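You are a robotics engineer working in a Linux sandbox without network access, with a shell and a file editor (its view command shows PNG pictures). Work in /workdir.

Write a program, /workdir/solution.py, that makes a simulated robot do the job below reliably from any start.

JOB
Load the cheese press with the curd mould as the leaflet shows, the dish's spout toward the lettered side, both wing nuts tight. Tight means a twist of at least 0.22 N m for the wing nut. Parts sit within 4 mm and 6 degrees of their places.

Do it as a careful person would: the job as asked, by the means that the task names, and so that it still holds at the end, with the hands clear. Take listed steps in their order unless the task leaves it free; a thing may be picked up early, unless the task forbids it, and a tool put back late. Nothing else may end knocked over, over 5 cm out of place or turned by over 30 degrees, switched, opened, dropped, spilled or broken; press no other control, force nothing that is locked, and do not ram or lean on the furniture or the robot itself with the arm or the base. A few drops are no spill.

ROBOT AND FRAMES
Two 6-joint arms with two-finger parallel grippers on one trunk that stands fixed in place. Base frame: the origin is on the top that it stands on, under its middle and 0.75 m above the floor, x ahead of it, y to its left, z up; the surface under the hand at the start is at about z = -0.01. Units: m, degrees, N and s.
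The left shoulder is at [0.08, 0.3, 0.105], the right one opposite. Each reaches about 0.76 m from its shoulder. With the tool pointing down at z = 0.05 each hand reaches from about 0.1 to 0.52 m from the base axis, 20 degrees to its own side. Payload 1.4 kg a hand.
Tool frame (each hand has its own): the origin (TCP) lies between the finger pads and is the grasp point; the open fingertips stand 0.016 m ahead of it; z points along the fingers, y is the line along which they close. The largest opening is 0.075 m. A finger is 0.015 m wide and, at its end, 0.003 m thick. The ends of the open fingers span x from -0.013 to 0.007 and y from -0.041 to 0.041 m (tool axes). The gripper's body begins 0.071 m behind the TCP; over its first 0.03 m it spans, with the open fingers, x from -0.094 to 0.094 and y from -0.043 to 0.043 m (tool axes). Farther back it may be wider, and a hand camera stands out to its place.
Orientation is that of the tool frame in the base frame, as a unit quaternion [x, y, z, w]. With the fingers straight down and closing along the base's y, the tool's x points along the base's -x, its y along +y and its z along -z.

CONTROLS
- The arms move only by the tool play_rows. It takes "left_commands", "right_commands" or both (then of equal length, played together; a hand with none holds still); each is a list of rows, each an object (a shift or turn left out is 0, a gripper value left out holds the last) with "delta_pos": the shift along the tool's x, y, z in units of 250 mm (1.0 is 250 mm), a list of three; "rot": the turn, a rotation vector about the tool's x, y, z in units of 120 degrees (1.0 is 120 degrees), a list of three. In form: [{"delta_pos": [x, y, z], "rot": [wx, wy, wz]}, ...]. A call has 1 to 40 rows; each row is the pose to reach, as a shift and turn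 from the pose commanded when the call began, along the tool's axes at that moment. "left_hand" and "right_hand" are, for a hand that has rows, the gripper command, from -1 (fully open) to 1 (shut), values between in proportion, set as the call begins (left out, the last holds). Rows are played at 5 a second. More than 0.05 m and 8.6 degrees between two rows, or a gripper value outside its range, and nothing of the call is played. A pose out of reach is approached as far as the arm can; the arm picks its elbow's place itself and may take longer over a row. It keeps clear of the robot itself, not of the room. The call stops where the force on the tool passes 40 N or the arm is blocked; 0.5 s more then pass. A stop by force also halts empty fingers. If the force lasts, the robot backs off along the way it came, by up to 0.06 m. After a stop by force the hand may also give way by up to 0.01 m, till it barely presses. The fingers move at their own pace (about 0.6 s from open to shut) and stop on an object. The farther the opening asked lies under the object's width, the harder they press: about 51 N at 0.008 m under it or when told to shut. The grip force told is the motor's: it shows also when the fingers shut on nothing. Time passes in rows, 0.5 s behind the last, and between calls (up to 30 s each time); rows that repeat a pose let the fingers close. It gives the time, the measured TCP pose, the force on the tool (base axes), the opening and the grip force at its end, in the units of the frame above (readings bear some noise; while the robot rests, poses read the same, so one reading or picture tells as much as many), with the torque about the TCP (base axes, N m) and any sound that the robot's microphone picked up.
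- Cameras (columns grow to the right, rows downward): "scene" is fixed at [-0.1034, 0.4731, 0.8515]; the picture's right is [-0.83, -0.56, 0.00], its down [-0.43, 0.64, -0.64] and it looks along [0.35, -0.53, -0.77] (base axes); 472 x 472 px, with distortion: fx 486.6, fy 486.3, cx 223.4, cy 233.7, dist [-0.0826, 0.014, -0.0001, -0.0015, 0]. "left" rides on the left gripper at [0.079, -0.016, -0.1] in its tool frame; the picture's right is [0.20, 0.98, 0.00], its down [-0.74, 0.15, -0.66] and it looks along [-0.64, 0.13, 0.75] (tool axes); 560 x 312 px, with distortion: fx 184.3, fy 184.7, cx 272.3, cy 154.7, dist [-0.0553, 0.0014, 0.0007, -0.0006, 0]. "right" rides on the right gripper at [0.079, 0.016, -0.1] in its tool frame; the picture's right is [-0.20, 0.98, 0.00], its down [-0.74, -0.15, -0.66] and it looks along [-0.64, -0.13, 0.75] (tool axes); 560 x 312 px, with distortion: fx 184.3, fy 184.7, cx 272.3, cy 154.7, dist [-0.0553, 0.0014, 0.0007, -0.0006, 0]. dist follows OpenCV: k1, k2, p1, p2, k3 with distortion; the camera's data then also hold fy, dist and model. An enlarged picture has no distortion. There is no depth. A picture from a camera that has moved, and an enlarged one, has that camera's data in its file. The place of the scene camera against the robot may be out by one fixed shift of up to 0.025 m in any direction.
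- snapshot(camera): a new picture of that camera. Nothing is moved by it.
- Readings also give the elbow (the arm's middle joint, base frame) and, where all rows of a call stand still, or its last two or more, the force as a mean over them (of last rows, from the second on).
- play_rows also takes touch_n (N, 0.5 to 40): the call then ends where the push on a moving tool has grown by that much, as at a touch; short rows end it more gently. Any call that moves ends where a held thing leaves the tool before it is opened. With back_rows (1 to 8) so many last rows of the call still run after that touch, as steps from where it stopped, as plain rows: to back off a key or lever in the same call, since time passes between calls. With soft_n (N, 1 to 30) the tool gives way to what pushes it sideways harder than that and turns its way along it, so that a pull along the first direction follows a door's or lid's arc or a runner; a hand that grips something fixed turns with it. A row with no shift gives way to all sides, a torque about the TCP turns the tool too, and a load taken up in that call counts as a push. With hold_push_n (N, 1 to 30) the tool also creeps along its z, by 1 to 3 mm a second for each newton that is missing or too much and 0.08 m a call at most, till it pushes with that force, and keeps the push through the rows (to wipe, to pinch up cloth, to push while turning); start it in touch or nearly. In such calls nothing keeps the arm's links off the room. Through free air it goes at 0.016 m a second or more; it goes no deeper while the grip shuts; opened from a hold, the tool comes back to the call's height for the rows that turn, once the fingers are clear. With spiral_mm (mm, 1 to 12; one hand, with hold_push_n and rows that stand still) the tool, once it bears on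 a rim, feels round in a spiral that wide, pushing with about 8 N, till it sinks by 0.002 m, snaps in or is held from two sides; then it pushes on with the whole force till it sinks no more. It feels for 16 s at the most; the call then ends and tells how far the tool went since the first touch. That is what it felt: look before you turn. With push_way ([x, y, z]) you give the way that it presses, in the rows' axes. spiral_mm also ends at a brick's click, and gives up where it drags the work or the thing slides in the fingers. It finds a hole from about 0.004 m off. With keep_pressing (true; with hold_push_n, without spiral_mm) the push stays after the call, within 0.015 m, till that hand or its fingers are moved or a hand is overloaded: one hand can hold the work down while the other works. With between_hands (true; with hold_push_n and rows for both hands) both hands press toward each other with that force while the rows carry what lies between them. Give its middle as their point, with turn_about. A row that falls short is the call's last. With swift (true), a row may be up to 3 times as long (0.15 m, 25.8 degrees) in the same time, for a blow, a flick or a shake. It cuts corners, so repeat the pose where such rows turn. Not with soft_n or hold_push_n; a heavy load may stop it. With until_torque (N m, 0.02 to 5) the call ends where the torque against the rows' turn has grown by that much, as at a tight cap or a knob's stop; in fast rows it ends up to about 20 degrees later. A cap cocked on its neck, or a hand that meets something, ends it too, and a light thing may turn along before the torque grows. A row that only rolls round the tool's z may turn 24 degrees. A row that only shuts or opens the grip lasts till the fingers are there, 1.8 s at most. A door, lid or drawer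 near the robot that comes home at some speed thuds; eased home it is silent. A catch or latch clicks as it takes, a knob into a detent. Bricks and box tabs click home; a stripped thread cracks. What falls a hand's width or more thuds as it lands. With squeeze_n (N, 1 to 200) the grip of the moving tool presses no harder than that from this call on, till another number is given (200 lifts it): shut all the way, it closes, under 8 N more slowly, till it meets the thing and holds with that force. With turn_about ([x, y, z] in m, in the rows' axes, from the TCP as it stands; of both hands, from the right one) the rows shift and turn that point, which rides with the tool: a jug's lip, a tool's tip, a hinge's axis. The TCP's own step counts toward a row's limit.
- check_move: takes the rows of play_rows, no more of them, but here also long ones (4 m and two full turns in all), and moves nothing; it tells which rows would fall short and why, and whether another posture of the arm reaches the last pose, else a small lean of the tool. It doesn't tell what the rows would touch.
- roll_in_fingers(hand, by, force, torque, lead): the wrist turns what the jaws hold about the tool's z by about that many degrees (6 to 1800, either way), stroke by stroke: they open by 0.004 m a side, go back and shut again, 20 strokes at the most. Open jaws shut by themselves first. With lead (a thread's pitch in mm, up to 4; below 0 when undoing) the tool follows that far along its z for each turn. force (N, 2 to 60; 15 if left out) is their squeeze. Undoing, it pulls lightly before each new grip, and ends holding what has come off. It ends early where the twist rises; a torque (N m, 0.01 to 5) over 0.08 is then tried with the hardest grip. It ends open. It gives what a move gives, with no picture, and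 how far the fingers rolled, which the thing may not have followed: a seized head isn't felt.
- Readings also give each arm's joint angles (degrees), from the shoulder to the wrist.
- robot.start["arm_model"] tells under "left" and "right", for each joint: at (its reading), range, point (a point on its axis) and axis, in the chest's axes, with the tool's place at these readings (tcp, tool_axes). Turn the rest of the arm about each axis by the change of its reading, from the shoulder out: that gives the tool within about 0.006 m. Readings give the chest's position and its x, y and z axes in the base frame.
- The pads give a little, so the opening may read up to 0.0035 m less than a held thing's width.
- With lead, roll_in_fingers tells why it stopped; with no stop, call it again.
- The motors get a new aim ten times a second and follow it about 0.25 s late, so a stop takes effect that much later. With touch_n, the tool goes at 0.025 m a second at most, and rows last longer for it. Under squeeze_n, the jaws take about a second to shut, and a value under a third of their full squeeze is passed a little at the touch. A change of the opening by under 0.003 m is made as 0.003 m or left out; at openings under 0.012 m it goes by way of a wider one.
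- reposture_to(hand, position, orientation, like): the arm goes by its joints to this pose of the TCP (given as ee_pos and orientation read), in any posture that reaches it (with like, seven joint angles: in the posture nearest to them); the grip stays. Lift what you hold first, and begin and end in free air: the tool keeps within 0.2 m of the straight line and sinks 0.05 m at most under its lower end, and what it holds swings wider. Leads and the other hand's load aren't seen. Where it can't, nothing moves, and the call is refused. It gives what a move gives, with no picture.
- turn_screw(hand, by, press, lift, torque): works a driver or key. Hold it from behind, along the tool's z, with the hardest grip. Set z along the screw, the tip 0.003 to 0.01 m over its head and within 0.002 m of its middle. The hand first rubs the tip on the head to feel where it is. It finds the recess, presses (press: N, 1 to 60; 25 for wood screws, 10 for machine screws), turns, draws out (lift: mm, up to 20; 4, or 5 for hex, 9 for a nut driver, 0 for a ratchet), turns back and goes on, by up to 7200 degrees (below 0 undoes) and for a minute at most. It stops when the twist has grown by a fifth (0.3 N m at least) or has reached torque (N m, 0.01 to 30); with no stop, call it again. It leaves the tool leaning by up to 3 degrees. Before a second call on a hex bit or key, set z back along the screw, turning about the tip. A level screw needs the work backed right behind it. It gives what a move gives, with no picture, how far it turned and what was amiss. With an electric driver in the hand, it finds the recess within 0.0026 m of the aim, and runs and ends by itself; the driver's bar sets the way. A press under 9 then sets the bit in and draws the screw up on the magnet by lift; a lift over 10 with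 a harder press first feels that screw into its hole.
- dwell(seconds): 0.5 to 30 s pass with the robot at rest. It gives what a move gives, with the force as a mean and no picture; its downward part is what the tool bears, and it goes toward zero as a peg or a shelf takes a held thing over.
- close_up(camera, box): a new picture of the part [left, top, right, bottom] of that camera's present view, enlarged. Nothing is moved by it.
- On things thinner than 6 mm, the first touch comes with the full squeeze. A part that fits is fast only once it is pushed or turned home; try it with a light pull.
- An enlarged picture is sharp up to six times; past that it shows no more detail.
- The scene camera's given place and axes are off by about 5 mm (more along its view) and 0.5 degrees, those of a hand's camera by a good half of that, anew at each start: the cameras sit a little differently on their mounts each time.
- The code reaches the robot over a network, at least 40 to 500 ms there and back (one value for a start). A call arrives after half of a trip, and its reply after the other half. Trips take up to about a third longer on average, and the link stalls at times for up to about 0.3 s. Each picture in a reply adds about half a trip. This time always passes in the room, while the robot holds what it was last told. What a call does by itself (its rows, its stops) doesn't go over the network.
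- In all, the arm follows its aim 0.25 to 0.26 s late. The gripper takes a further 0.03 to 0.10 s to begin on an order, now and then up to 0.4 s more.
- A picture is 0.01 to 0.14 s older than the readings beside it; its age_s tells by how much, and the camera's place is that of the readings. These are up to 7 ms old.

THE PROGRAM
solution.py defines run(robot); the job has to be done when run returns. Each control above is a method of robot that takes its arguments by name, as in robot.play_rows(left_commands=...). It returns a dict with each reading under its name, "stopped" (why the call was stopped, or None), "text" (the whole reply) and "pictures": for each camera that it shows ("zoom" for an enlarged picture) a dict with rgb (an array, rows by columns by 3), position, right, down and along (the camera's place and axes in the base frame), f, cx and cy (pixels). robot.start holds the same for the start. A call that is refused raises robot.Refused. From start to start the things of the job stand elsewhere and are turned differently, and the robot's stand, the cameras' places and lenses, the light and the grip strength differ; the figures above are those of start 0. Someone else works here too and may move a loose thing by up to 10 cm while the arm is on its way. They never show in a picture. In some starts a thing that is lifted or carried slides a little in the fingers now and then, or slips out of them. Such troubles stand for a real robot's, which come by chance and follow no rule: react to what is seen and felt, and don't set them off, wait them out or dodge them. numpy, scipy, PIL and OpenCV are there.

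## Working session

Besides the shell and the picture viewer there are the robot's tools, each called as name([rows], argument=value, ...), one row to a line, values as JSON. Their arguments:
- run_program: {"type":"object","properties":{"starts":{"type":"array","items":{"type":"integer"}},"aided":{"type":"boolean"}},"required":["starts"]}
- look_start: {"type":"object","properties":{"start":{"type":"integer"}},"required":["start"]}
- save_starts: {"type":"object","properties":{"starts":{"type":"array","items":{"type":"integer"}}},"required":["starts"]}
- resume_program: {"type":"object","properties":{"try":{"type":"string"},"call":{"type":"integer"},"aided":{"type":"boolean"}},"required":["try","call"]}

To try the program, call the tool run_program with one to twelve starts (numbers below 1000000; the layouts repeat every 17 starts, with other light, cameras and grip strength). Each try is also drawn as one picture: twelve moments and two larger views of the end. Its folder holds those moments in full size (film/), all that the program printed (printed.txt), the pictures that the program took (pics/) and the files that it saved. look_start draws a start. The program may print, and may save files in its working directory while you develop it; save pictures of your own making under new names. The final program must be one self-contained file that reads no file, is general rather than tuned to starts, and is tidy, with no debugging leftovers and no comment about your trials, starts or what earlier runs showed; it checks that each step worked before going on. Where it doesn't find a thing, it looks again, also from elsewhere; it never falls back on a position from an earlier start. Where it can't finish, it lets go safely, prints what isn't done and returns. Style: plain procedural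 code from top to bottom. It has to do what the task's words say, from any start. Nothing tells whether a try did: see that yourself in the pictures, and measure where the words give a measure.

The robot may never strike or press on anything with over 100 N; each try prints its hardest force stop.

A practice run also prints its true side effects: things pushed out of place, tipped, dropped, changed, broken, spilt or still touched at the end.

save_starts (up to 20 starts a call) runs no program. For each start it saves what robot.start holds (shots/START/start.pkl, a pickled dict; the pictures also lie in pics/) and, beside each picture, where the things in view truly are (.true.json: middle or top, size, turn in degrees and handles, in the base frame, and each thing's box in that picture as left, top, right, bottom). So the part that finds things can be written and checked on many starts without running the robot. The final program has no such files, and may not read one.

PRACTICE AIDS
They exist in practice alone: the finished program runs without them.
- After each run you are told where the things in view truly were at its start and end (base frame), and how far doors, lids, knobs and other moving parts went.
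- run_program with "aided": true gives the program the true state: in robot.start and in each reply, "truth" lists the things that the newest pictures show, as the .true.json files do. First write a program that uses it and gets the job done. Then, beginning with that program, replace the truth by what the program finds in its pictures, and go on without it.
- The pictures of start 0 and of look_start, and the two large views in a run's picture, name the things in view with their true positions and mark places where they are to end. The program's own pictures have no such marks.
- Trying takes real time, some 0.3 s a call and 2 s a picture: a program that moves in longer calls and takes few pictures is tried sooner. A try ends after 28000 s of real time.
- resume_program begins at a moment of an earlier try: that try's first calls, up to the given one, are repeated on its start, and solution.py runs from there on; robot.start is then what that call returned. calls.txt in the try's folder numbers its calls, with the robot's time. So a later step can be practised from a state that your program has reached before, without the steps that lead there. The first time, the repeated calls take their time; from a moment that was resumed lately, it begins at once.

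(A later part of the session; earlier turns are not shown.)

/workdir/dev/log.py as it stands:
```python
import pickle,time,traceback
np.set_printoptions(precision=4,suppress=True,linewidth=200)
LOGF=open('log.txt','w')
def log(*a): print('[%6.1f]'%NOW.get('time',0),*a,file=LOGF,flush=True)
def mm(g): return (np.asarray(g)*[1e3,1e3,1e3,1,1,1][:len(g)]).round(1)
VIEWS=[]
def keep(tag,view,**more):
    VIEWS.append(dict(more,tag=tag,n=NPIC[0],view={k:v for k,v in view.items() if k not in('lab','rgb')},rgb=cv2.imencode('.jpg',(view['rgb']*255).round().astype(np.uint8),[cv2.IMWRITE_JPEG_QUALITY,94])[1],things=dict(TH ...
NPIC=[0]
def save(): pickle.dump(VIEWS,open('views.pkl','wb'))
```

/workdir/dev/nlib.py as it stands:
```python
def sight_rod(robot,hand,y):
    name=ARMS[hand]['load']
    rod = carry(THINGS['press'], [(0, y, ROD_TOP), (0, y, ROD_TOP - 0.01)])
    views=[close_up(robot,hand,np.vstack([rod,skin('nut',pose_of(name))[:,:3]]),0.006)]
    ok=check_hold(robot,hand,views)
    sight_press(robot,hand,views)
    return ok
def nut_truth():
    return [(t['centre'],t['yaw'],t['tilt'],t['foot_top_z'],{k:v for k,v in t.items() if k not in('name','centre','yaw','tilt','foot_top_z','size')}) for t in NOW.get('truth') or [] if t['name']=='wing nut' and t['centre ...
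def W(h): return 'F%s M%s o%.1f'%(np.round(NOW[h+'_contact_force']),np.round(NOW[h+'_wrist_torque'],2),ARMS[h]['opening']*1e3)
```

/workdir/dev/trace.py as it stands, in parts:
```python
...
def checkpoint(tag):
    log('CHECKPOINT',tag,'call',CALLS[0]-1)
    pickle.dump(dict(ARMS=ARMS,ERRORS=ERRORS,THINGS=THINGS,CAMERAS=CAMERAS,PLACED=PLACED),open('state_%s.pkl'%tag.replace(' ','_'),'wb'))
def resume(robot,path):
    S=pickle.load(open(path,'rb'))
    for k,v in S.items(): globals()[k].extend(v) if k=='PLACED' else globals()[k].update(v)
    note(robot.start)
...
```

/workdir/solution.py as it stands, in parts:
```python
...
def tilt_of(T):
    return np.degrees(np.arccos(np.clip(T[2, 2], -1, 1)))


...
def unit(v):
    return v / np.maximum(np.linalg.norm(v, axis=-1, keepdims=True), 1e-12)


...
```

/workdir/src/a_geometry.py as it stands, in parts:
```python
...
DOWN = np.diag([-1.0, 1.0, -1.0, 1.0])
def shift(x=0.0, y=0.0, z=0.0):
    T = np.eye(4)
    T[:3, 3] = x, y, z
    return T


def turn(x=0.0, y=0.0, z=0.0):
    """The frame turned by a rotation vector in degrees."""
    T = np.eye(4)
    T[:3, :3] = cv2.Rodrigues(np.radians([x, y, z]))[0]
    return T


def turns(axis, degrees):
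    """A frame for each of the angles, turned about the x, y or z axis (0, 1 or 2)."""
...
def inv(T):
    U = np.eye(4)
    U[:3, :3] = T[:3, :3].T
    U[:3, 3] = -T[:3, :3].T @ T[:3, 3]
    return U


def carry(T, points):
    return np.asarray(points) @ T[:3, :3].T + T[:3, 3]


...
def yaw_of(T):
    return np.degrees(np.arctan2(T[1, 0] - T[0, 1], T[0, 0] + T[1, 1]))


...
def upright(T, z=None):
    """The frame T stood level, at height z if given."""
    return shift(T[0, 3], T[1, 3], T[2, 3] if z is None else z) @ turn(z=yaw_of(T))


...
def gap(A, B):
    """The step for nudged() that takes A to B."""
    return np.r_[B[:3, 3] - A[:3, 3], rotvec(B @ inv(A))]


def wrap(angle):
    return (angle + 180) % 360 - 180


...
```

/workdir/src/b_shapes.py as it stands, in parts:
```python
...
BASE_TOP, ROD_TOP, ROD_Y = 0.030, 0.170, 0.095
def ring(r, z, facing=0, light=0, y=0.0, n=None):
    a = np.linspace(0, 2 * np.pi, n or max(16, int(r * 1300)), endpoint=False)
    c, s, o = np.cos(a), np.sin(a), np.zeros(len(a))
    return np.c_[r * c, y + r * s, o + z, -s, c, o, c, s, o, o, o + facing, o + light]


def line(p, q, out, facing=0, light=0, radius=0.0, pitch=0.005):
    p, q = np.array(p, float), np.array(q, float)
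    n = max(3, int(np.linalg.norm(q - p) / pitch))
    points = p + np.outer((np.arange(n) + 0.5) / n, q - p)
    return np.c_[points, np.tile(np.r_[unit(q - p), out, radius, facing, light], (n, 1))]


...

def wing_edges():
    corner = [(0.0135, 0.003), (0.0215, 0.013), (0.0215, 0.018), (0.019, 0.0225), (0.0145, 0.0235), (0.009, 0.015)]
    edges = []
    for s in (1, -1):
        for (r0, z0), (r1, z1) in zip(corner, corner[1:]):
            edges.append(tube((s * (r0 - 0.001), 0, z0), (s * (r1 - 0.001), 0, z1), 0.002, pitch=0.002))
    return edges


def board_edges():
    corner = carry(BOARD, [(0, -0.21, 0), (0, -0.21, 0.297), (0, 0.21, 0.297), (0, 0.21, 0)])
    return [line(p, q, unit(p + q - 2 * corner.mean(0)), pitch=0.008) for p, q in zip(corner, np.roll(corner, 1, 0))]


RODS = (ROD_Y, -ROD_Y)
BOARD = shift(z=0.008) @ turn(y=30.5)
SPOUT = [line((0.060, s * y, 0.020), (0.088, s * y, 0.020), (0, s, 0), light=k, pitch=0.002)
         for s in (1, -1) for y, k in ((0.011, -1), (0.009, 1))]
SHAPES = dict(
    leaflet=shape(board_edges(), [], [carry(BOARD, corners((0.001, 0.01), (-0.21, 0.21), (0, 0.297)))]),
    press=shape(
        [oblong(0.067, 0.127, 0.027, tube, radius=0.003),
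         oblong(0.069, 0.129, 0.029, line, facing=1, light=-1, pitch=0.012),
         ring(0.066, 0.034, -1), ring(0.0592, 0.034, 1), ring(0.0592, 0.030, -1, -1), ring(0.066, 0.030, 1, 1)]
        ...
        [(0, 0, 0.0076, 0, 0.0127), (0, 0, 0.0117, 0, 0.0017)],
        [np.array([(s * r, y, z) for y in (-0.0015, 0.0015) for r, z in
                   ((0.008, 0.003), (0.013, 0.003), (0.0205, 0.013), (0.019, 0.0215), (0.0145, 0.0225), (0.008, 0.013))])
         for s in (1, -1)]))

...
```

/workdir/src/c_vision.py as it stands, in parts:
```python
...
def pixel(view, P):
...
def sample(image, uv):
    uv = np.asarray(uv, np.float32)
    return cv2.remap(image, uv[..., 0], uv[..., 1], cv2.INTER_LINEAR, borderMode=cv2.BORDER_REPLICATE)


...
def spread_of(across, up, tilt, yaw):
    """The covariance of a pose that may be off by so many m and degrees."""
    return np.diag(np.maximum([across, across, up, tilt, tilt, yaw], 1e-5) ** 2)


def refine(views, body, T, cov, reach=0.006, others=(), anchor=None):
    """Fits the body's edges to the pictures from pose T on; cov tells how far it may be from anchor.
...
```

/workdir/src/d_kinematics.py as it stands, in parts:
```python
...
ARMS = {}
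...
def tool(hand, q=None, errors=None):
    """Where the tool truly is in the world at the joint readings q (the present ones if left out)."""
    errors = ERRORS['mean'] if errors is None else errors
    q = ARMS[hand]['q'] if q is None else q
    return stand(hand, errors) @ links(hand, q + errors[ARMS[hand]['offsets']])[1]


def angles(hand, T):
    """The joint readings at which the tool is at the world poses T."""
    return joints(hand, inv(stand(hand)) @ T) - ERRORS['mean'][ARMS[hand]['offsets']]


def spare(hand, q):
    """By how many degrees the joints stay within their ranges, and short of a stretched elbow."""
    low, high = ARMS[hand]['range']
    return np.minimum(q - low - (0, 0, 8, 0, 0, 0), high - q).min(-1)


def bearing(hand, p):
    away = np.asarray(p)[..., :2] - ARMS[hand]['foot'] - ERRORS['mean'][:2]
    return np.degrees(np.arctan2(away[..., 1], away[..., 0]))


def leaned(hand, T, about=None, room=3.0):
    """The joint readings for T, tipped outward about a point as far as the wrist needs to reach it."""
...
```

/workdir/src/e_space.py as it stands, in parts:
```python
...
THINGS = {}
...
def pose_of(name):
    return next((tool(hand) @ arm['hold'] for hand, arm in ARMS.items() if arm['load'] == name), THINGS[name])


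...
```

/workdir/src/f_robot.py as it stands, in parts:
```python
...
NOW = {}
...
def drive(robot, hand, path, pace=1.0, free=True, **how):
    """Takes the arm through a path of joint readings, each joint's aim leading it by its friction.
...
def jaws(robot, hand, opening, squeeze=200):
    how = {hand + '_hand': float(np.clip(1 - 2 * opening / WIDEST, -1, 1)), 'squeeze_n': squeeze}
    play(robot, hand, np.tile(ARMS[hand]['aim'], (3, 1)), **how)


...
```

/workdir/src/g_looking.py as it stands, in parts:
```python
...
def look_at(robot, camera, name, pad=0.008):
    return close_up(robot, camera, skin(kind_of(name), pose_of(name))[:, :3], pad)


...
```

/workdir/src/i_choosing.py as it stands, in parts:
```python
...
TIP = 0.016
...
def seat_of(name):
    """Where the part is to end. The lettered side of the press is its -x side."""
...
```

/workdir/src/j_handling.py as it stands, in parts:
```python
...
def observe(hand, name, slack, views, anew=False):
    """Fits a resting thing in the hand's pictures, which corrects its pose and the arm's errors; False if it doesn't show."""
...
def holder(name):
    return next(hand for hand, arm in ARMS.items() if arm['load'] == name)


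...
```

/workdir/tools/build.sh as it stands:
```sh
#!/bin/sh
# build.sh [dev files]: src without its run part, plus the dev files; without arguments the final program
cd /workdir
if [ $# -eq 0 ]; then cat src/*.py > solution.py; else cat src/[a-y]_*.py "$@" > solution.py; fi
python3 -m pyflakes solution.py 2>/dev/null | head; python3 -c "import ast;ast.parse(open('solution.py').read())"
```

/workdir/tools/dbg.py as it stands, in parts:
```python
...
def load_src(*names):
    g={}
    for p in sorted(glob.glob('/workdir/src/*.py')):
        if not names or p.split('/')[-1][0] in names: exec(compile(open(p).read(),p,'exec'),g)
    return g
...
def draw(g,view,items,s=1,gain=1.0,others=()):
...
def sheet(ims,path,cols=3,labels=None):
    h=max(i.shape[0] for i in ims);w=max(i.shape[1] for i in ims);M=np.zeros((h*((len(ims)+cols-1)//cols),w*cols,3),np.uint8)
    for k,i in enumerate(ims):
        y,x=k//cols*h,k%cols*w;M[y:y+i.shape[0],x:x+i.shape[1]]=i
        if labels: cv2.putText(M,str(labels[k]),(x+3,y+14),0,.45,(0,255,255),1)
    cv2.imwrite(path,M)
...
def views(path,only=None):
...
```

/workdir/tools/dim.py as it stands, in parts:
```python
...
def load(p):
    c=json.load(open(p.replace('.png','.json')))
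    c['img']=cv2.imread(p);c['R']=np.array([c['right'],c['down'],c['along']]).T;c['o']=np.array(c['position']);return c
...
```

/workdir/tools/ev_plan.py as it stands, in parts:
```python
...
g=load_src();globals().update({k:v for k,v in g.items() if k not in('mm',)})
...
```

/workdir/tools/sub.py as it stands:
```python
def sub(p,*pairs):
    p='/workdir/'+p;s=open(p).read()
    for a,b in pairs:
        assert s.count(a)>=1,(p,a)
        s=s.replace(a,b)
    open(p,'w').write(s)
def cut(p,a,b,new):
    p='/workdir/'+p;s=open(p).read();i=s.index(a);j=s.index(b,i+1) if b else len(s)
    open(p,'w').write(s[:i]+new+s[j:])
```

```bash
cd /workdir && grep -E "##|STOP|SOUND|Error|line" runs/019_start3/log.txt | cut -c1-250; grep -E "observe" runs/019_start3/log.txt | awk 'NR%3==0'
```

```text
[ 586.6] ## released [([0.27, -0.382, 0.178], -4.0, 0, [0.166, 0.189], {})]
[ 604.5] ## 0 [ 46.6 -14.7 -17.1  -3.5 -11.6  -0. ] ['F[ 4. -2.  1.] M[-0.07  0.03  0.02] o0.0', 'F[ 2. -2.  2.] M[-0.02  0.09  0.  ] o0.0'] [([0.27, -0.382, 0.178], -4.0, 0, [0.166, 0.189], {})]
[ 622.7] ## 1 [ 67.1 -21.4 -21.8  -5.2 -16.3  -0.1] ['F[ 3. -1.  3.] M[-0.04  0.04 -0.01] o0.0', 'F[ 3. -1.  3.] M[-0.02  0.09  0.06] o0.0'] [([0.27, -0.382, 0.178], -6.0, 0, [0.166, 0.189], {})]
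[ 641.4] ## 2 [ 98.8 -31.9 -24.6  -7.4 -23.7   0. ] ['F[ 4. -2.  3.] M[-0.07  0.04  0.04] o0.0', 'F[ 3. -2.  3.] M[-0.06  0.07  0.01] o0.0'] [([0.27, -0.382, 0.178], -6.0, 0, [0.166, 0.189], {})]
[ 661.6] ## 3 [161.8 -49.8 -15.6 -11.7 -38.5   0.2] ['F[ 5. -2.  5.] M[-0.05  0.03  0.02] o0.0', 'F[ 4. -2.  4.] M[-0.02  0.11  0.  ] o0.0'] [([0.27, -0.382, 0.178], -6.0, 0, [0.166, 0.189], {})]
[ 684.9] ## 4 [207.1 -52.8 -19.3 -15.2 -58.3  -0.1] ['F[ 3. -0.  1.] M[-0.05  0.06 -0.01] o0.0', 'F[ 1.  0. -1.] M[-0.02  0.06 -0.01] o0.0'] [([0.27, -0.382, 0.178], -6.0, 0, [0.166, 0.189], {})]
[ 707.8] ## 5 [190.7 -22.8 -51.4  -7.8 -64.3  -0.3] ['F[-2.  2. -2.] M[-0.04  0.   -0.01] o0.0', 'F[ 2. -1.  1.] M[ 0.01  0.08 -0.03] o0.0'] [([0.27, -0.382, 0.178], -6.0, 0, [0.166, 0.189], {})]
[ 731.3] ## 6 [181.5  -0.1 -20.4   0.2 -62.1  -0.3] ['F[-1.  1.  1.] M[-0.06 -0.02 -0.01] o0.0', 'F[1. 1. 2.] M[-0.03  0.09 -0.03] o0.0'] [([0.27, -0.382, 0.178], -6.0, 0, [0.166, 0.189], {})]
[ 754.0] ## 7 [169.8   6.6  69.    2.5 -58.9  -0.2] ['F[-1.  1.  0.] M[-0.06  0.02 -0.01] o0.0', 'F[-1.  0.  0.] M[-0.03  0.09 -0.01] o0.0'] [([0.27, -0.382, 0.178], -6.0, 0, [0.166, 0.189], {})]
[ 776.6] ## 8 [141.4 -26.3 139.7   8.2 -58.8 -18.1] ['F[-2. -0. -1.] M[-0.01  0.01  0.01] o0.0', 'F[-1.  1. -1.] M[-0.05  0.   -0.03] o0.0'] [([0.27, -0.382, 0.178], -6.0, 0, [0.166, 0.189], {})]
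[ 797.4] ## 9 [191.9   9.5  98.2   2.6 -57.6  -0.1] ['F[-1.  1.  0.] M[-0.05  0.   -0.02] o0.0', 'F[-2.  1. -1.] M[-0.07 -0.01 -0.02] o0.0'] [([0.27, -0.382, 0.178], -6.0, 0, [0.166, 0.189], {})]
[ 818.8] ## 10 [116.2  -8.3  65.7   2.3 -34.7  -8. ] ['F[-0.  0. -2.] M[-0.05 -0.18 -0.02] o0.0', 'F[-2.  1. -1.] M[-0.04 -0.01 -0.04] o0.0'] [([0.27, -0.382, 0.178], -6.0, 0, [0.166, 0.189], {})]
[ 841.2] ## 11 [ 72.3 -49.3  63.   14.2 -35.  -43. ] ['F[-3. -3. -6.] M[0.04 0.03 0.04] o0.0', 'F[-2.  0. -1.] M[-0.08  0.09  0.02] o0.0'] [([0.27, -0.382, 0.178], -6.0, 0, [0.166, 0.189], {})]
[ 861.7] ## 12 [147.8  -0.5  92.5   0.3 -44.   -1.3] ['F[-3.  0. -2.] M[-0.04 -0.03  0.  ] o0.0', 'F[-2.  0. -2.] M[-0.02 -0.06 -0.01] o0.0'] [([0.27, -0.382, 0.178], -6.0, 0, [0.166, 0.189], {})]
[ 883.8] ## 13 [ 92.5 -38.7  82.2  11.6 -41.2 -32.7] ['F[-1. -1. -3.] M[ 0.01 -0.14  0.09] o0.0', 'F[-2.  1. -2.] M[-0.05  0.04  0.02] o0.0'] [([0.27, -0.382, 0.178], -6.0, 0, [0.166, 0.189], {})]
[ 904.0] ## 14 [150.2   5.5  75.7   2.  -43.5  -0.4] ['F[-1.  2. -2.] M[-0.07  0.06 -0.01] o0.0', 'F[-2.  1. -2.] M[-0.05 -0.02 -0.02] o0.0'] [([0.27, -0.382, 0.178], -6.0, 0, [0.166, 0.189], {})]
[ 925.7] ## 15 [ 94.5 -13.5  61.2   4.3 -33.6 -13.7] ['F[-2.  0. -2.] M[-0.05 -0.05  0.01] o0.0', 'F[-2.  1. -2.] M[-0.02  0.    0.01] o0.0'] [([0.27, -0.382, 0.178], -6.0, 0, [0.166, 0.189], {})]
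[ 948.2] ## 16 [ 51.5 -63.   56.2  19.  -34.4 -55.8] ['F[-2. -2. -6.] M[0.02 0.03 0.03] o0.0', 'F[-0.  1.  1.] M[-0.09  0.08 -0.03] o0.0'] [([0.27, -0.382, 0.178], -6.0, 0, [0.166, 0.189], {})]
[ 969.0] ## 17 [128.3 -31.3 124.8  10.3 -53.9 -23.1] ['F[ 0. -1. -0.] M[ 0.01 -0.01  0.07] o0.0', 'F[-2.  2. -1.] M[-0.04 -0.08 -0.01] o0.0'] [([0.27, -0.382, 0.178], -6.0, 0, [0.166, 0.189], {})]
[ 989.6] ## 18 [168.5   7.9  79.3   2.4 -48.9  -0.4] ['F[-1.  0. -1.] M[-0.04  0.05 -0.01] o0.0', 'F[-2.  2. -1.] M[-0.11 -0.02  0.01] o0.0'] [([0.27, -0.382, 0.178], -6.0, 0, [0.166, 0.189], {})]
[1011.4] ## 19 [100.2  -9.7  64.    3.2 -34.8 -10. ] ['F[-3.  1. -5.] M[-0.05 -0.04 -0.01] o0.0', 'F[-2.  1. -2.] M[-0.02  0.03 -0.02] o0.0'] [([0.27, -0.382, 0.178], -6.0, 0, [0.166, 0.189], {})]
[1033.7] ## 20 [ 58.6 -52.5  59.9  16.1 -35.3 -48. ] ['F[-3. -2. -6.] M[0.04 0.01 0.1 ] o0.0', 'F[ 0.  1. -1.] M[-0.04  0.11 -0.01] o0.0'] [([0.27, -0.382, 0.178], -6.0, 0, [0.166, 0.189], {})]
[1053.9] ## 21 [136.4 -10.8 106.4   4.  -48.2 -10. ] ['F[-1.  0. -1.] M[-0.03 -0.03 -0.03] o0.0', 'F[-0.  0. -0.] M[-0.06  0.   -0.02] o0.0'] [([0.27, -0.382, 0.178], -6.0, 0, [0.166, 0.189], {})]
[1095.7] ## 22 [ 95.2  -2.   75.6 -41.4 -16.   51.3] ['F[-4. -1. -6.] M[0.03 0.05 0.02] o0.0', 'F[-1.  2. -2.] M[-0.05  0.05 -0.02] o0.0'] [([0.27, -0.382, 0.178], -6.0, 0, [0.166, 0.189], {})]
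[1143.2] ## 23 [ 98.7 -83.7  11.8 -45.1 -41.6   7.2] ['F[-1. -2. -1.] M[ 0.02 -0.04  0.03] o0.0', 'F[-0. -1.  0.] M[-0.01  0.05  0.06] o0.0'] [([0.27, -0.382, 0.178], -6.0, 0, [0.166, 0.189], {})]
[1191.4] ## 24 [  97.7 -101.2 -120.   -45.4  -44.1   -0.8] ['F[-0. -1.  0.] M[-0.01 -0.04  0.02] o0.0', 'F[-1. -1. -2.] M[ 0.04 -0.11  0.07] o0.0'] [([0.27, -0.382, 0.178], -6.0, 0, [0.166, 0.189], {})]
[1239.1] ## 25 [ 106.7 -108.5 -146.8  -46.3  -45.    -0. ] ['F[-1. -3. -1.] M[-0.02  0.01  0.06] o0.0', 'F[ 1. -2.  2.] M[0.08 0.05 0.05] o0.0'] [([0.27, -0.382, 0.178], -6.0, 0, [0.166, 0.189], {})]
[1281.8] ## 26 [ 94.4 -95.4 -79.  -43.4 -43.6  -0.5] ['F[-0. -2.  2.] M[0.   0.07 0.04] o0.0', 'F[ 0. -2.  2.] M[0.07 0.09 0.  ] o0.0'] [([0.27, -0.382, 0.178], -6.0, 0, [0.166, 0.189], {})]
[1328.9] ## 27 [ 110.4 -111.4 -156.6  -47.5  -46.9   -0.1] ['F[-0. -1. -1.] M[-0.06 -0.02  0.08] o0.0', 'F[-0. -1. -1.] M[ 0.02 -0.09  0.05] o0.0'] [([0.27, -0.382, 0.178], -6.0, 0, [0.166, 0.189], {})]
[1377.6] ## 28 [ 100.7 -102.1  -67.2  -42.8  -43.6   -0.3] ['F[ 1. -2.  3.] M[0.05 0.07 0.02] o0.0', 'F[-1. -0. -1.] M[-0.05  0.    0.06] o0.0'] [([0.27, -0.382, 0.178], -6.0, 0, [0.166, 0.189], {})]
[1425.6] ## 29 [ 110.  -112.  -156.6  -48.1  -46.8   -0.1] ['F[ 0. -2. -1.] M[0.02 0.01 0.07] o0.0', 'F[-1. -1.  1.] M[ 0.06 -0.01  0.08] o0.0'] [([0.27, -0.382, 0.178], -6.0, 0, [0.166, 0.189], {})]
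[1468.4] ## 30 [  99.9 -102.7  -73.8  -43.9  -43.2   -0.3] ['F[ 1. -2.  0.] M[ 0.01 -0.05  0.04] o0.0', 'F[ 0. -0.  1.] M[0.05 0.06 0.06] o0.0'] [([0.27, -0.382, 0.178], -6.0, 0, [0.166, 0.189], {})]
[1515.8] ## 31 [ 113.5 -114.8 -163.4  -47.7  -46.4    0. ] ['F[-1. -1.  0.] M[0.01 0.01 0.08] o0.0', 'F[ 0. -1.  1.] M[0.09 0.11 0.05] o0.0'] [([0.27, -0.382, 0.178], -6.0, 0, [0.166, 0.189], {})]
[1559.0] ## 32 [ 102.2 -104.1  -73.7  -43.   -42.9   -0. ] ['F[-1. -1.  2.] M[-0.04 -0.07  0.07] o0.0', 'F[-1. -2. -1.] M[ 0.04 -0.07  0.  ] o0.0'] [([0.27, -0.382, 0.178], -6.0, 0, [0.166, 0.189], {})]
[1606.6] ## 33 [ 116.9 -116.9 -165.9  -48.3  -47.6    0.1] ['F[ 0.  0. -1.] M[-0.07 -0.02  0.08] o0.0', 'F[ 1. -2.  2.] M[0.09 0.06 0.05] o0.0'] [([0.27, -0.382, 0.178], -6.0, 0, [0.166, 0.189], {})]
[ 622.7] observe second nut False [ 42.3 -51.7 217.5] y171.4 t15.4
[ 684.9] observe second nut False [ 87.2 -43.8 433.5] y-58.5 t54.9
[ 754.0] observe second nut False [133.1  34.8 368.9] y130.7 t63.2
[ 818.8] observe second nut False [230.4  17.3 331. ] y-32.1 t56.8
[ 883.8] observe second nut False [201.2  28.5 341. ] y-166.7 t43.6
[ 948.2] observe second nut False [209.2   6.5 366.5] y44.9 t30.5
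[1011.4] observe second nut False [224.5   7.8 333.7] y-118.2 t55.2
[1095.7] observe second nut False [284.4 -40.6 513.4] y12.7 t100.0
[1239.1] observe second nut False [-100.9 -140.4  593.4] y115.5 t126.1
[1377.6] observe second nut False [ 21.  -75.3 628.1] y-122.7 t106.7
[1515.8] observe second nut False [-115.9 -141.8  581.8] y-65.0 t130.4
```

```bash
cd /workdir && head -8 runs/019_start3/log.txt; cat > /tmp/t.py <<'EOF'
import sys;sys.path.insert(0,'/workdir/tools')
from ev_plan import *
S=pickle.load(open('/workdir/runs/018_start3/state_turned.pkl','rb'))
for k,v in S.items(): g[k].extend(v) if k=='PLACED' else g[k].update(v)
hand='right';N=upright(pose_of('second nut'))
print(ARMS[hand]['range'],ARMS[hand]['mount'])
for lean in (-25,-15,0,15,25,35):
    G=shift(z=0.005)@DOWN@turn(y=lean)@shift(z=-TIP)
    a=np.arange(0,360,15.)
    q=angles(hand,N@turns(2,a)@G)
    print(lean,spare(hand,q).round().astype(int))
print(q[:,5].round().astype(int))
EOF
python3 /tmp/t.py
```

```text
[ 584.6] G [[-0.0643  0.9979  0.0018 -0.0003]
 [ 0.98    0.0634 -0.1885  0.0028]
 [-0.1882 -0.0104 -0.9821  0.0207]
 [ 0.      0.      0.      1.    ]]
[ 586.6] jaws right 0.060 -> 0.0600 0N call 2
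[ 586.6]  fit_part #0 second nut share 0.48 step [ 0.1 -0.2 -0.2 -0.   0.  -0.2]
[ 586.6] observe second nut True [ -1.8 -97.5 167.1] y-9.8 t2.4
[ 586.6] ## released [([0.27, -0.382, 0.178], -4.0, 0, [0.166, 0.189], {})]
[[-148.  -88.    2.  -88.    2. -118.]
 [ 173.  118.  175.   88.  178.  118.]] [[-0.2019 -0.7408 -0.6407  0.0802]
 [ 0.9794 -0.153  -0.1317  0.0188]
 [-0.0005 -0.6541  0.7564 -0.0999]
 [ 0.      0.      0.      1.    ]]
-25 [ 20  18  13   8   2  -4 -10 -15 -26 -38 -50 -62 -50 -39 -26 -15 -11  -5   1   7  12  17  20  21]
-15 [ 12  11   9   6   2  -2  -5  -9 -18 -33 -47 -62 -48 -34 -19  -9  -6  -2   1   5   8  11  12  13]
0 [  1   0   0   0   0   0  -1  -1  -7 -24 -43 -61 -44 -26  -8  -1  -1   0   0   0   0   0   1   1]
15 [-11 -10  -8  -6  -4  -2   1   3   5 -14 -36 -61 -39 -16   4   3   1  -1  -4  -6  -8 -10 -11 -11]
25 [-18 -17 -14 -11  -8  -4   0   4   8  -7 -32 -60 -35  -9   9   5   1  -3  -7 -11 -14 -16 -18 -19]
35 [-25 -23 -20 -16 -11  -6  -1   4  10   2 -26 -60 -30  -1  11   5   0  -6 -11 -15 -19 -23 -25 -26]
[  -8  -15  -23  -32  -41  -51  -63  -78  -95 -116 -144 -178  148  119   96   78   64   52   41   32   23   15    7    0]
```

```bash
cd /workdir && cat > dev/n3.py <<'EOF'
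def run(robot):
    try:
        resume(robot,'/workdir/runs/018_start3/state_turned.pkl')
        name='second nut';hand=holder(name);arm=ARMS[hand]
        G=shift(z=0.005)@DOWN@turn(y=-15)@shift(z=-TIP)
        THINGS[name]=pose_of(name)
        jaws(robot,hand,0.06);arm['load']=None
        axis=seat_of(name);mid=bearing(hand,axis[:3,3])
        def look():
            v=[look_at(robot,hand,name,0.006)]
            return observe(hand,name,spread_of(0.0003,0.0005,0.3,4),v)
        def at(a,dz=0): return shift(*axis[:2,3],THINGS[name][2,3]+dz)@turn(z=mid+a)@G
        look();log('## released',nut_truth())
        for k in range(34):
            N=upright(THINGS[name]);N[:2,3]=axis[:2,3];THINGS[name]=N
            now=wrap(yaw_of(tool(hand)@inv(G))-mid)
            start=(yaw_of(N)-mid+25)%90-25
            path=np.array([leaned(hand,at(a)) for a in np.linspace(now,start,12)])
            drive(robot,hand,path,1.3)
            miss=mm(gap(at(start),tool(hand)))
            if np.abs(miss).max()>6: log('## miss',miss);break
            jaws(robot,hand,0)
            y0=yaw_of(tool(hand)@inv(G))
            out=[]
            for a0,a1 in ((start,(start-45)/2),((start-45)/2,-45)):
                path=[angles(hand,at(a,-.002)) for a in np.linspace(a0,a1,10)[1:]]
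                ok=drive(robot,hand,path,1.0,free=False,until_torque=0.25)
                out.append(W(hand))
                if not ok: break
            THINGS[name]=N@turn(z=yaw_of(tool(hand)@inv(G))-y0)
            hard=abs(NOW[hand+'_wrist_torque'][2])>0.3 or not ok
            jaws(robot,hand,0.06)
            ok=look()
            log('##',k,miss[:3],out,nut_truth()[0][1:4],'%.1f'%(THINGS[name][2,3]*1e3))
            checkpoint('s%d'%k)
            if hard or not ok: break
    except Exception: log(traceback.format_exc())
    save()
EOF
tools/build.sh dev/log.py dev/trace.py dev/nlib.py dev/n3.py; rm runs/019_start3/state_*
```

```text
(no output)
```

resume_program(try="018_start3", call=240, aided=true)

```text
start 3: the program ran to its end; ended at 1211 s after 207 calls; force stops 0; side effects: curd bar is still touched; picture: runs/020_start3/film.png
truly, at the start (base frame, m): whey dish middle [0.345, 0.063, 0.008], turned -79.0 degrees; curd mould middle [0.397, -0.259, 0.038], turned -1.0 degrees; follower plate middle [0.423, -0.554, 0.012], turned -107.0 degrees; pressure block middle [0.381, -0.451, 0.023], turned 60.0 degrees; press bar middle [0.029, -0.546, 0.007], turned -89.0 degrees; wing nut middle [0.367, -0.7, 0.01], turned 50.0 degrees; wing nut middle [0.182, -0.682, 0.01], turned 103.0 degrees
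truly, at the end (base frame, m): whey dish middle [0.253, -0.287, 0.036], turned -90.0 degrees; curd mould middle [0.269, -0.288, 0.069], turned 107.0 degrees; follower plate middle [0.27, -0.287, 0.097], turned -106.0 degrees; pressure block middle [0.27, -0.287, 0.116], turned 132.0 degrees; press bar middle [0.271, -0.288, 0.152], turned 90.0 degrees; wing nut middle [0.27, -0.382, 0.167], turned -125.0 degrees; wing nut middle [0.182, -0.682, 0.01], turned 103.0 degrees; cheese press leaflet middle [0.627, -0.33, 0.131], turned -90.0 degrees
```

```bash
cd /workdir && grep -E "##|STOP|SOUND|Error|line" runs/020_start3/log.txt | cut -c1-250; grep CHECK runs/020_start3/log.txt | tail -3
```

```text
[ 586.6] ## released [([0.27, -0.382, 0.178], -4.0, 0, [0.166, 0.189], {})]
[ 603.9] ## 0 [-1.7 -0.  -0.5] ['F[-3.  1.  0.] M[-0.09 -0.03  0.08] o14.6', 'F[-4. -1.  0.] M[ 0.04 -0.05  0.06] o14.6'] (-60.0, 0, [0.166, 0.189]) 166.9
[ 623.4] ## 1 [-0.4 -1.  -0.8] ['F[ 1. -2.  3.] M[0.05 0.07 0.04] o42.2', 'F[-3. -0.  0.] M[ 0.03 -0.05  0.1 ] o42.2'] (-156.0, 0, [0.166, 0.189]) 166.9
[ 642.1] ## 2 [ 0.9 -0.5 -1.1] ['F[ 2. -2.  4.] M[0.01 0.15 0.1 ] o14.8', 'F[-2.  1.  0.] M[0.02 0.16 0.08] o14.6'] (111.0, 0, [0.165, 0.188]) 166.9
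[ 659.2] ## 3 [-1.1  0.4 -0.3] ['F[ 2. -0.  2.] M[-0.01  0.17  0.07] o42.2', 'F[-2.  1. -0.] M[-0.08  0.3   0.12] o42.2'] (24.0, 0, [0.165, 0.188]) 166.9
[ 678.8] ## 4 [ 0.4 -0.3 -0.2] ['F[ 1. -1.  4.] M[-0.03  0.07  0.08] o14.8', 'F[-3.  1.  1.] M[0.   0.17 0.11] o14.8'] (-68.0, 0, [0.165, 0.188]) 166.8
[ 696.6] ## 5 [-0.2  0.3 -0.8] ['F[ 1. -1.  1.] M[-0.06  0.04  0.07] o42.2', 'F[-1.  0.  0.] M[-0.08  0.36  0.12] o42.2'] (-156.0, 0, [0.164, 0.187]) 166.8
[ 714.9] ## 6 [ 0.   0.4 -0.4] ['F[ 1. -1.  3.] M[0.12 0.09 0.11] o14.8', 'F[-3. -0.  0.] M[0.04 0.05 0.12] o14.8'] (111.0, 0, [0.164, 0.187]) 166.8
[ 732.5] ## 7 [-0.  -0.3 -0.6] ['F[ 1. -2.  2.] M[-0.04  0.18  0.06] o42.2', 'F[-3.  1. -0.] M[-0.01  0.17  0.1 ] o42.2'] (24.0, 0, [0.164, 0.187]) 166.8
[ 751.0] ## 8 [0.1 0.4 0.6] ['F[ 2. -1.  4.] M[0.11 0.14 0.05] o14.8', 'F[-3.  0.  0.] M[-0.01  0.    0.09] o14.8'] (-68.0, 0, [0.163, 0.186]) 166.8
[ 769.1] ## 9 [-0.4 -0.3  0.1] ['F[ 0. -2.  2.] M[0.01 0.14 0.07] o42.2', 'F[-3.  1.  0.] M[-0.13  0.06  0.07] o42.2'] (-156.0, 0, [0.163, 0.186]) 166.7
[ 787.2] ## 10 [ 0.2  0.3 -0.3] ['F[ 2. -2.  3.] M[0.05 0.09 0.1 ] o14.8', 'F[-2. -0.  0.] M[0.02 0.08 0.05] o14.6'] (110.0, 0, [0.163, 0.186]) 166.7
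[ 805.7] ## 11 [-0.3 -0.4 -0.4] ['F[ 1. -2.  2.] M[0.08 0.   0.07] o42.2', 'F[-2.  1. -0.] M[0.01 0.25 0.1 ] o42.2'] (23.0, 0, [0.162, 0.186]) 166.7
[ 824.5] ## 12 [0.3 0.2 0.5] ['F[ 0. -1.  4.] M[0.05 0.1  0.07] o14.8', 'F[-3.  0.  0.] M[0.   0.11 0.11] o14.8'] (-70.0, 0, [0.162, 0.185]) 166.7
[ 842.0] ## 13 [-0.3 -0.1 -0.6] ['F[ 0. -2.  0.] M[-0.11  0.05  0.08] o42.2', 'F[-2.  1. -0.] M[-0.11  0.29  0.09] o42.2'] (-157.0, 0, [0.162, 0.185]) 166.7
[ 860.6] ## 14 [-0.3  0.2  0.2] ['F[ 1. -2.  3.] M[0.06 0.1  0.13] o14.8', 'F[-4.  0.  0.] M[ 0.04 -0.18  0.08] o14.8'] (110.0, 0, [0.161, 0.185]) 166.6
[ 879.0] ## 15 [ 0.6 -0.2  0.6] ['F[2. 0. 3.] M[-0.26  0.21  0.07] o42.2', 'F[-2.  0.  0.] M[-0.1   0.3   0.06] o42.2'] (23.0, 0, [0.161, 0.184]) 166.6
[ 898.7] ## 16 [ 0.4 -0.4  0.2] ['F[ 2. -3.  4.] M[0.2  0.06 0.11] o14.8', 'F[-4.  0.  0.] M[-0.02 -0.21  0.1 ] o14.8'] (-70.0, 0, [0.161, 0.184]) 166.6
[ 915.8] ## 17 [ 0.  -0.  -0.5] ['F[ 1. -1.  3.] M[-0.23  0.16  0.06] o42.2', 'F[-2.  0. -0.] M[-0.08  0.33  0.08] o42.2'] (-157.0, 0, [0.161, 0.184]) 166.6
[ 935.0] ## 18 [-0.4 -0.8 -0.5] ['F[ 0. -2.  2.] M[0.06 0.07 0.07] o14.8', 'F[-3.  0. -1.] M[-0.01  0.14  0.07] o14.8'] (110.0, 0, [0.16, 0.183]) 166.5
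[ 952.4] ## 19 [0.8 0.2 0.2] ['F[ 1. -2.  4.] M[0.04 0.07 0.1 ] o42.2', 'F[-2.  0.  0.] M[-0.11  0.39  0.07] o42.2'] (23.0, 0, [0.16, 0.183]) 166.6
[ 971.2] ## 20 [-0.4 -0.1 -0.5] ['F[ 1. -2.  3.] M[0.02 0.13 0.09] o14.8', 'F[-4.  0.  0.] M[-0.04 -0.12  0.09] o14.8'] (-69.0, 0, [0.16, 0.183]) 166.5
[ 988.9] ## 21 [ 0.7  0.2 -0.6] ['F[ 2. -2.  2.] M[-0.03  0.14  0.07] o42.2', 'F[-3.  1. -0.] M[-0.09  0.15  0.04] o42.2'] (-157.0, 0, [0.159, 0.182]) 166.5
[1008.3] ## 22 [-0.4  0.3 -0. ] ['F[ 1. -2.  2.] M[0.11 0.08 0.07] o14.8', 'F[-3. -1. -0.] M[0.02 0.05 0.09] o14.8'] (115.0, 0, [0.159, 0.182]) 166.5
[1026.4] ## 23 [ 0.4 -0.9  0.1] ['F[ 2. -0.  2.] M[-0.23  0.2   0.08] o42.2', 'F[-3.  2.  0.] M[-0.14  0.1   0.09] o42.2'] (22.0, 0, [0.159, 0.182]) 166.5
[1045.5] ## 24 [ 1.1 -0.5  0.4] ['F[ 2. -3.  5.] M[0.16 0.1  0.09] o14.8', 'F[-3.  0. -1.] M[0.   0.15 0.12] o14.6'] (-70.0, 0, [0.158, 0.181]) 166.4
[1062.9] ## 25 [ 0.5  0.3 -0.3] ['F[3. 0. 5.] M[-0.11  0.19  0.08] o42.2', 'F[-4.  0. -0.] M[-0.15  0.11  0.04] o42.2'] (-157.0, 0, [0.158, 0.181]) 166.4
[1081.5] ## 26 [-1.  -0.2  0.5] ['F[ 2. -1.  4.] M[0.13 0.11 0.09] o14.8', 'F[-2. -1.  1.] M[0.05 0.17 0.08] o14.8'] (111.0, 0, [0.158, 0.181]) 166.4
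[1100.0] ## 27 [0.1 0.1 0.2] ['F[ 2. -1.  4.] M[-0.13  0.16  0.1 ] o42.2', 'F[-1.  0.  0.] M[-0.12  0.36  0.1 ] o42.2'] (23.0, 0, [0.157, 0.181]) 166.4
[1118.7] ## 28 [ 0.2  0.4 -0.3] ['F[ 2. -2.  4.] M[0.14 0.13 0.05] o14.8', 'F[-4. -1. -0.] M[-0.02 -0.01  0.05] o14.6'] (-71.0, 0, [0.157, 0.18]) 166.4
[1136.3] ## 29 [-0.2 -0.4 -1. ] ['F[ 1. -1.  2.] M[-0.1   0.06  0.11] o42.2', 'F[-3.  0.  0.] M[-0.08  0.32  0.09] o42.2'] (-158.0, 0, [0.157, 0.18]) 166.4
[1155.0] ## 30 [0.  0.8 0.1] ['F[ 2. -2.  3.] M[0.18 0.07 0.09] o14.8', 'F[-3.  1.  0.] M[0.01 0.09 0.09] o14.8'] (109.0, 0, [0.156, 0.18]) 166.3
[1172.7] ## 31 [-0.7 -0.5  0.6] ['F[ 2. -1.  4.] M[-0.18  0.23  0.1 ] o42.2', 'F[-2.  1.  1.] M[-0.15  0.35  0.07] o42.2'] (22.0, 0, [0.156, 0.179]) 166.3
[1192.1] ## 32 [0.4 0.8 0.2] ['F[ 2. -2.  3.] M[0.14 0.04 0.12] o14.8', 'F[-3.  1.  1.] M[-0.05 -0.13  0.09] o14.8'] (-71.0, 0, [0.156, 0.179]) 166.3
[1206.5] note STOP stopped in row 6 (right hand): the torque grew by the amount asked; the commanded pose is now the measured one | time: 1206.5 left_ee_pos: [-0.1567, 0.5563, 0.2349] left_orientation: [0.892, -0.417, -0.162, -0.071] left_contact_for
[1209.5] ## 33 [-0.9 -0.6 -0.5] ['F[ 2. -1.  3.] M[0.01 0.14 0.06] o42.2', 'F[-0. -2. -1.] M[ 0.26 -0.25  0.06] o42.2'] (-125.0, 0, [0.156, 0.179]) 166.3
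[1172.7] CHECKPOINT s31 call 194
[1192.1] CHECKPOINT s32 call 200
[1209.5] CHECKPOINT s33 call 207
```

```bash
cd /workdir && cat > /tmp/t.py <<'EOF'
import sys;sys.path.insert(0,'/workdir/tools')
from dbg import *
g=load_src();globals().update({k:v for k,v in g.items() if k not in('mm',)})
# refit with the round parts only, then unproject the picture on the wing's near face
body=dict(SHAPES['nut'],edges=np.vstack([ring(0.0042, 0.013, light=1, n=24), ring(0.0078, 0.013, n=24), ring(0.012, 0.002, -1, n=32),ring(0.012, 0.0, 1, n=32)]))
ims=[]
for run,ns in(('017_start3',[1,5]),('018_start3',[2,10])):
  V=views('/workdir/runs/'+run,set(ns))
  for n in ns:
    d=V[n];v=d['view'];f=[f for f in d['fits'] if 'nut' in f[0]][-1];T=v['T']@inv(f[5])@f[3]
    T2,sh,_=refine([v],body,T,spread_of(.003,.003,1,0),.002);print(n,sh,mm(gap(T,T2)))
    eye=carry(inv(T2),v['T'][:3,3]);print(eye)
    X,Z=np.meshgrid(np.arange(-.024,.024,.00008),np.arange(.026,-.002,-.00008))
    P=np.dstack([X,0*X+np.sign(eye[1])*.002,Z])
    im=(sample(v['rgb'],pixel(v,carry(T2,P)))[...,::-1]*255*1.3).clip(0,255).astype(np.uint8).copy()
    for x in range(-20,21,5): cv2.line(im,(int((x+24)/.08),0),(int((x+24)/.08),400),(255,128,0),1)
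    for z in range(0,26,5): cv2.line(im,(0,int((26-z)/.08)),(600,int((26-z)/.08)),(255,128,0),1)
    ims.append(im)
sheet(ims,'/tmp/a.png',2)
EOF
python3 /tmp/t.py
```

```text
1 0.7627941771867168 [-0.2  0.2  0.5 -0.4 -0.2  0. ]
[0.0099 0.1034 0.132 ]
5 0.7995821217571379 [-0.1  0.   0.1 -0.1  0.3  0. ]
[0.0145 0.1069 0.0984]
2 0.799895692082305 [-0.   0.   0.  -0.   0.3  0. ]
[0.0126 0.1069 0.0983]
10 0.7328640896495617 [-0.1 -0.1 -0.2  0.6  0.1 -0. ]
[0.0129 0.1026 0.1028]
```

View /tmp/a.png

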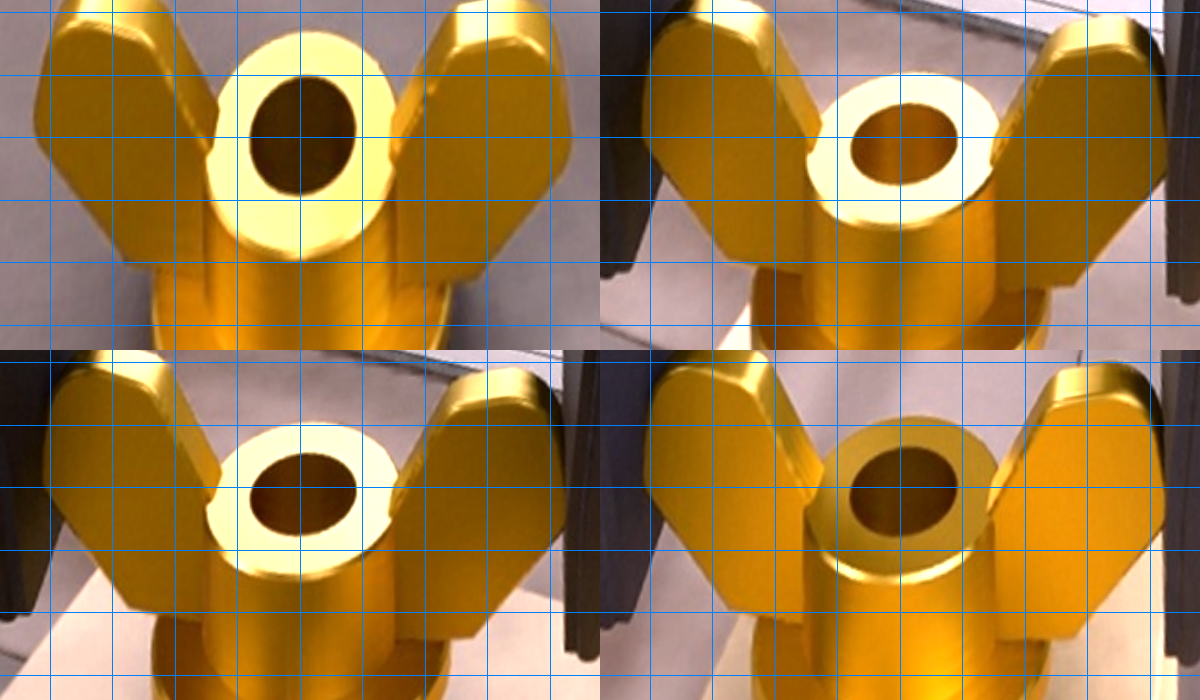

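```bash
cd /workdir && for r in 016_start0 016_start1 016_start10 016_start3 017_start3 018_start3 019_start3 020_start3; do echo $r $(stat -c %y runs/$r/solution.py runs/$r/log.txt runs/$r/film.png | cut -c12-19) $(tail -1 runs/$r/calls.txt); done; ls -l --time-style=full-iso runs/020_start3/state_s{0,10,20,30}.pkl | cut -c30-
python3 - <<'EOF'
import sys;sys.path.insert(0,'/workdir/tools')
from sub import *
cut('/workdir/src/b_shapes.py','def wing_edges','def board_edges','''def wing_edges():
    edges = []
    for s in (1, -1):
        for (r0, z0), (r1, z1) in zip(WING, WING[1:]):
            out = unit(np.array([s * (z1 - z0), 0, r0 - r1]))
            edges += [line((s * r0, y, z0), (s * r1, y, z1), out, pitch=0.002) for y in (0.0018, -0.0018)]
    return edges


''')
sub('/workdir/src/b_shapes.py',("RODS = (ROD_Y, -ROD_Y)\n","RODS = (ROD_Y, -ROD_Y)\nWING = np.array([(8, 4), (13.8, 4), (21.2, 13), (21.1, 16.5), (19.3, 21.7), (17.3, 23.3), (12.6, 22.8), (8, 13.4)]) / 1000\n"),
("""[np.array([(s * r, y, z) for y in (-0.0015, 0.0015) for r, z in
                   ((0.008, 0.003), (0.013, 0.003), (0.0205, 0.013), (0.019, 0.0215), (0.0145, 0.0225), (0.008, 0.013))])
         for s in (1, -1)]))""","[np.array([(s * r, y, z) for y in (-0.0016, 0.0016) for r, z in 0.97 * WING + 0.0004]) for s in (1, -1)]))"))
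EOF
sed -n '/^def wing_edges/,/^BOARD/p' src/b_shapes.py
cat > /tmp/t.py <<'EOF'
import sys;sys.path.insert(0,'/workdir/tools')
from dbg import *
g=load_src();globals().update({k:v for k,v in g.items() if k not in('mm',)})
ims=[]
for run,ns in(('017_start3',[1,5]),('018_start3',[10]),('020_start3',[1,2,33])):
  V=views('/workdir/runs/'+run,set(ns))
  for n in ns:
    d=V[n];v=d['view'];f=[f for f in d['fits'] if 'nut' in f[0]][-1];T=v['T']@inv(f[5])@f[3]
    T2,sh,_=refine([v],SHAPES['nut'],T,spread_of(.003,.003,2,6),.003);print(n,round(f[4],2),round(sh,2),mm(gap(T,T2)),yaw_of(T2).round(1),tilt_of(T2).round(1),[t['yaw'] for t in d['truth'] if 'nut' in t['name']])
    ims.append(draw(g,v,[('nut',T2)]))
sheet(ims,'/tmp/a.png',2)
EOF
python3 /tmp/t.py
```

```text
016_start0 07:30:41 07:39:26 00:00:00 183 396.4 s close_up
016_start1 07:30:39 07:43:20 00:00:00 278 699.0 s close_up
016_start10 07:30:40 07:44:48 00:00:00 301 742.1 s close_up
016_start3 07:30:41 07:39:10 00:00:00 190 449.9 s close_up
017_start3 07:55:43 08:05:09 00:00:00 222 550.1 s close_up
018_start3 08:06:18 08:08:47 00:00:00 240 584.6 s close_up
019_start3 08:10:09 08:23:26 00:00:00 478 1607.2 s close_up
020_start3 08:25:24 08:39:01 00:00:00 447 1210.0 s close_up
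2843 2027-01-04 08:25:47.983070889 +0000 runs/020_start3/state_s0.pkl
2843 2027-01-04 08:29:11.443080615 +0000 runs/020_start3/state_s10.pkl
2843 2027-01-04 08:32:54.599091284 +0000 runs/020_start3/state_s20.pkl
2843 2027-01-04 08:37:40.175104936 +0000 runs/020_start3/state_s30.pkl
def wing_edges():
    corner = [(0.0135, 0.003), (0.0215, 0.013), (0.0215, 0.018), (0.019, 0.0225), (0.0145, 0.0235), (0.009, 0.015)]
    edges = []
    for s in (1, -1):
        for (r0, z0), (r1, z1) in zip(corner, corner[1:]):
            edges.append(tube((s * (r0 - 0.001), 0, z0), (s * (r1 - 0.001), 0, z1), 0.002, pitch=0.002))
    return edges


def board_edges():
    corner = carry(BOARD, [(0, -0.21, 0), (0, -0.21, 0.297), (0, 0.21, 0.297), (0, 0.21, 0)])
    return [line(p, q, unit(p + q - 2 * corner.mean(0)), pitch=0.008) for p, q in zip(corner, np.roll(corner, 1, 0))]


RODS = (ROD_Y, -ROD_Y)
BOARD = shift(z=0.008) @ turn(y=30.5)
1 0.54 0.55 [ 0.6 -0.6 -0.6 -1.  -1.   2. ] 49.7 0.8 [50.0, 103.0]
5 0.63 0.63 [-0.1  0.   0.1 -0.   0.  -0.6] 69.0 0.1 [74.0, 103.0]
10 0.53 0.5 [-0.   0.   0.1 -0.3  0.1  0.4] -8.8 2.8 [-4.0, 103.0]
1 0.61 0.6 [ 0.2 -0.5 -0.3 -0.7 -0.7  0.1] -59.0 1.4 [-60.0, 103.0]
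2 0.56 0.56 [-0.  -0.1  0.  -0.4  0.1 -0.2] -154.1 0.6 [-156.0, 103.0]
33 0.59 0.56 [-0.   0.1  0.1 -0.4 -0.1  0.1] -68.5 0.6 [-71.0, 103.0]Traceback (most recent call last):
  File "<stdin>", line 3, in <module>
  File "/workdir/tools/sub.py", line 8, in cut
    p='/workdir/'+p;s=open(p).read();i=s.index(a);j=s.index(b,i+1) if b else len(s)
                      ~~~~^^^
FileNotFoundError: [Errno 2] No such file or directory: '/workdir//workdir/src/b_shapes.py'
```

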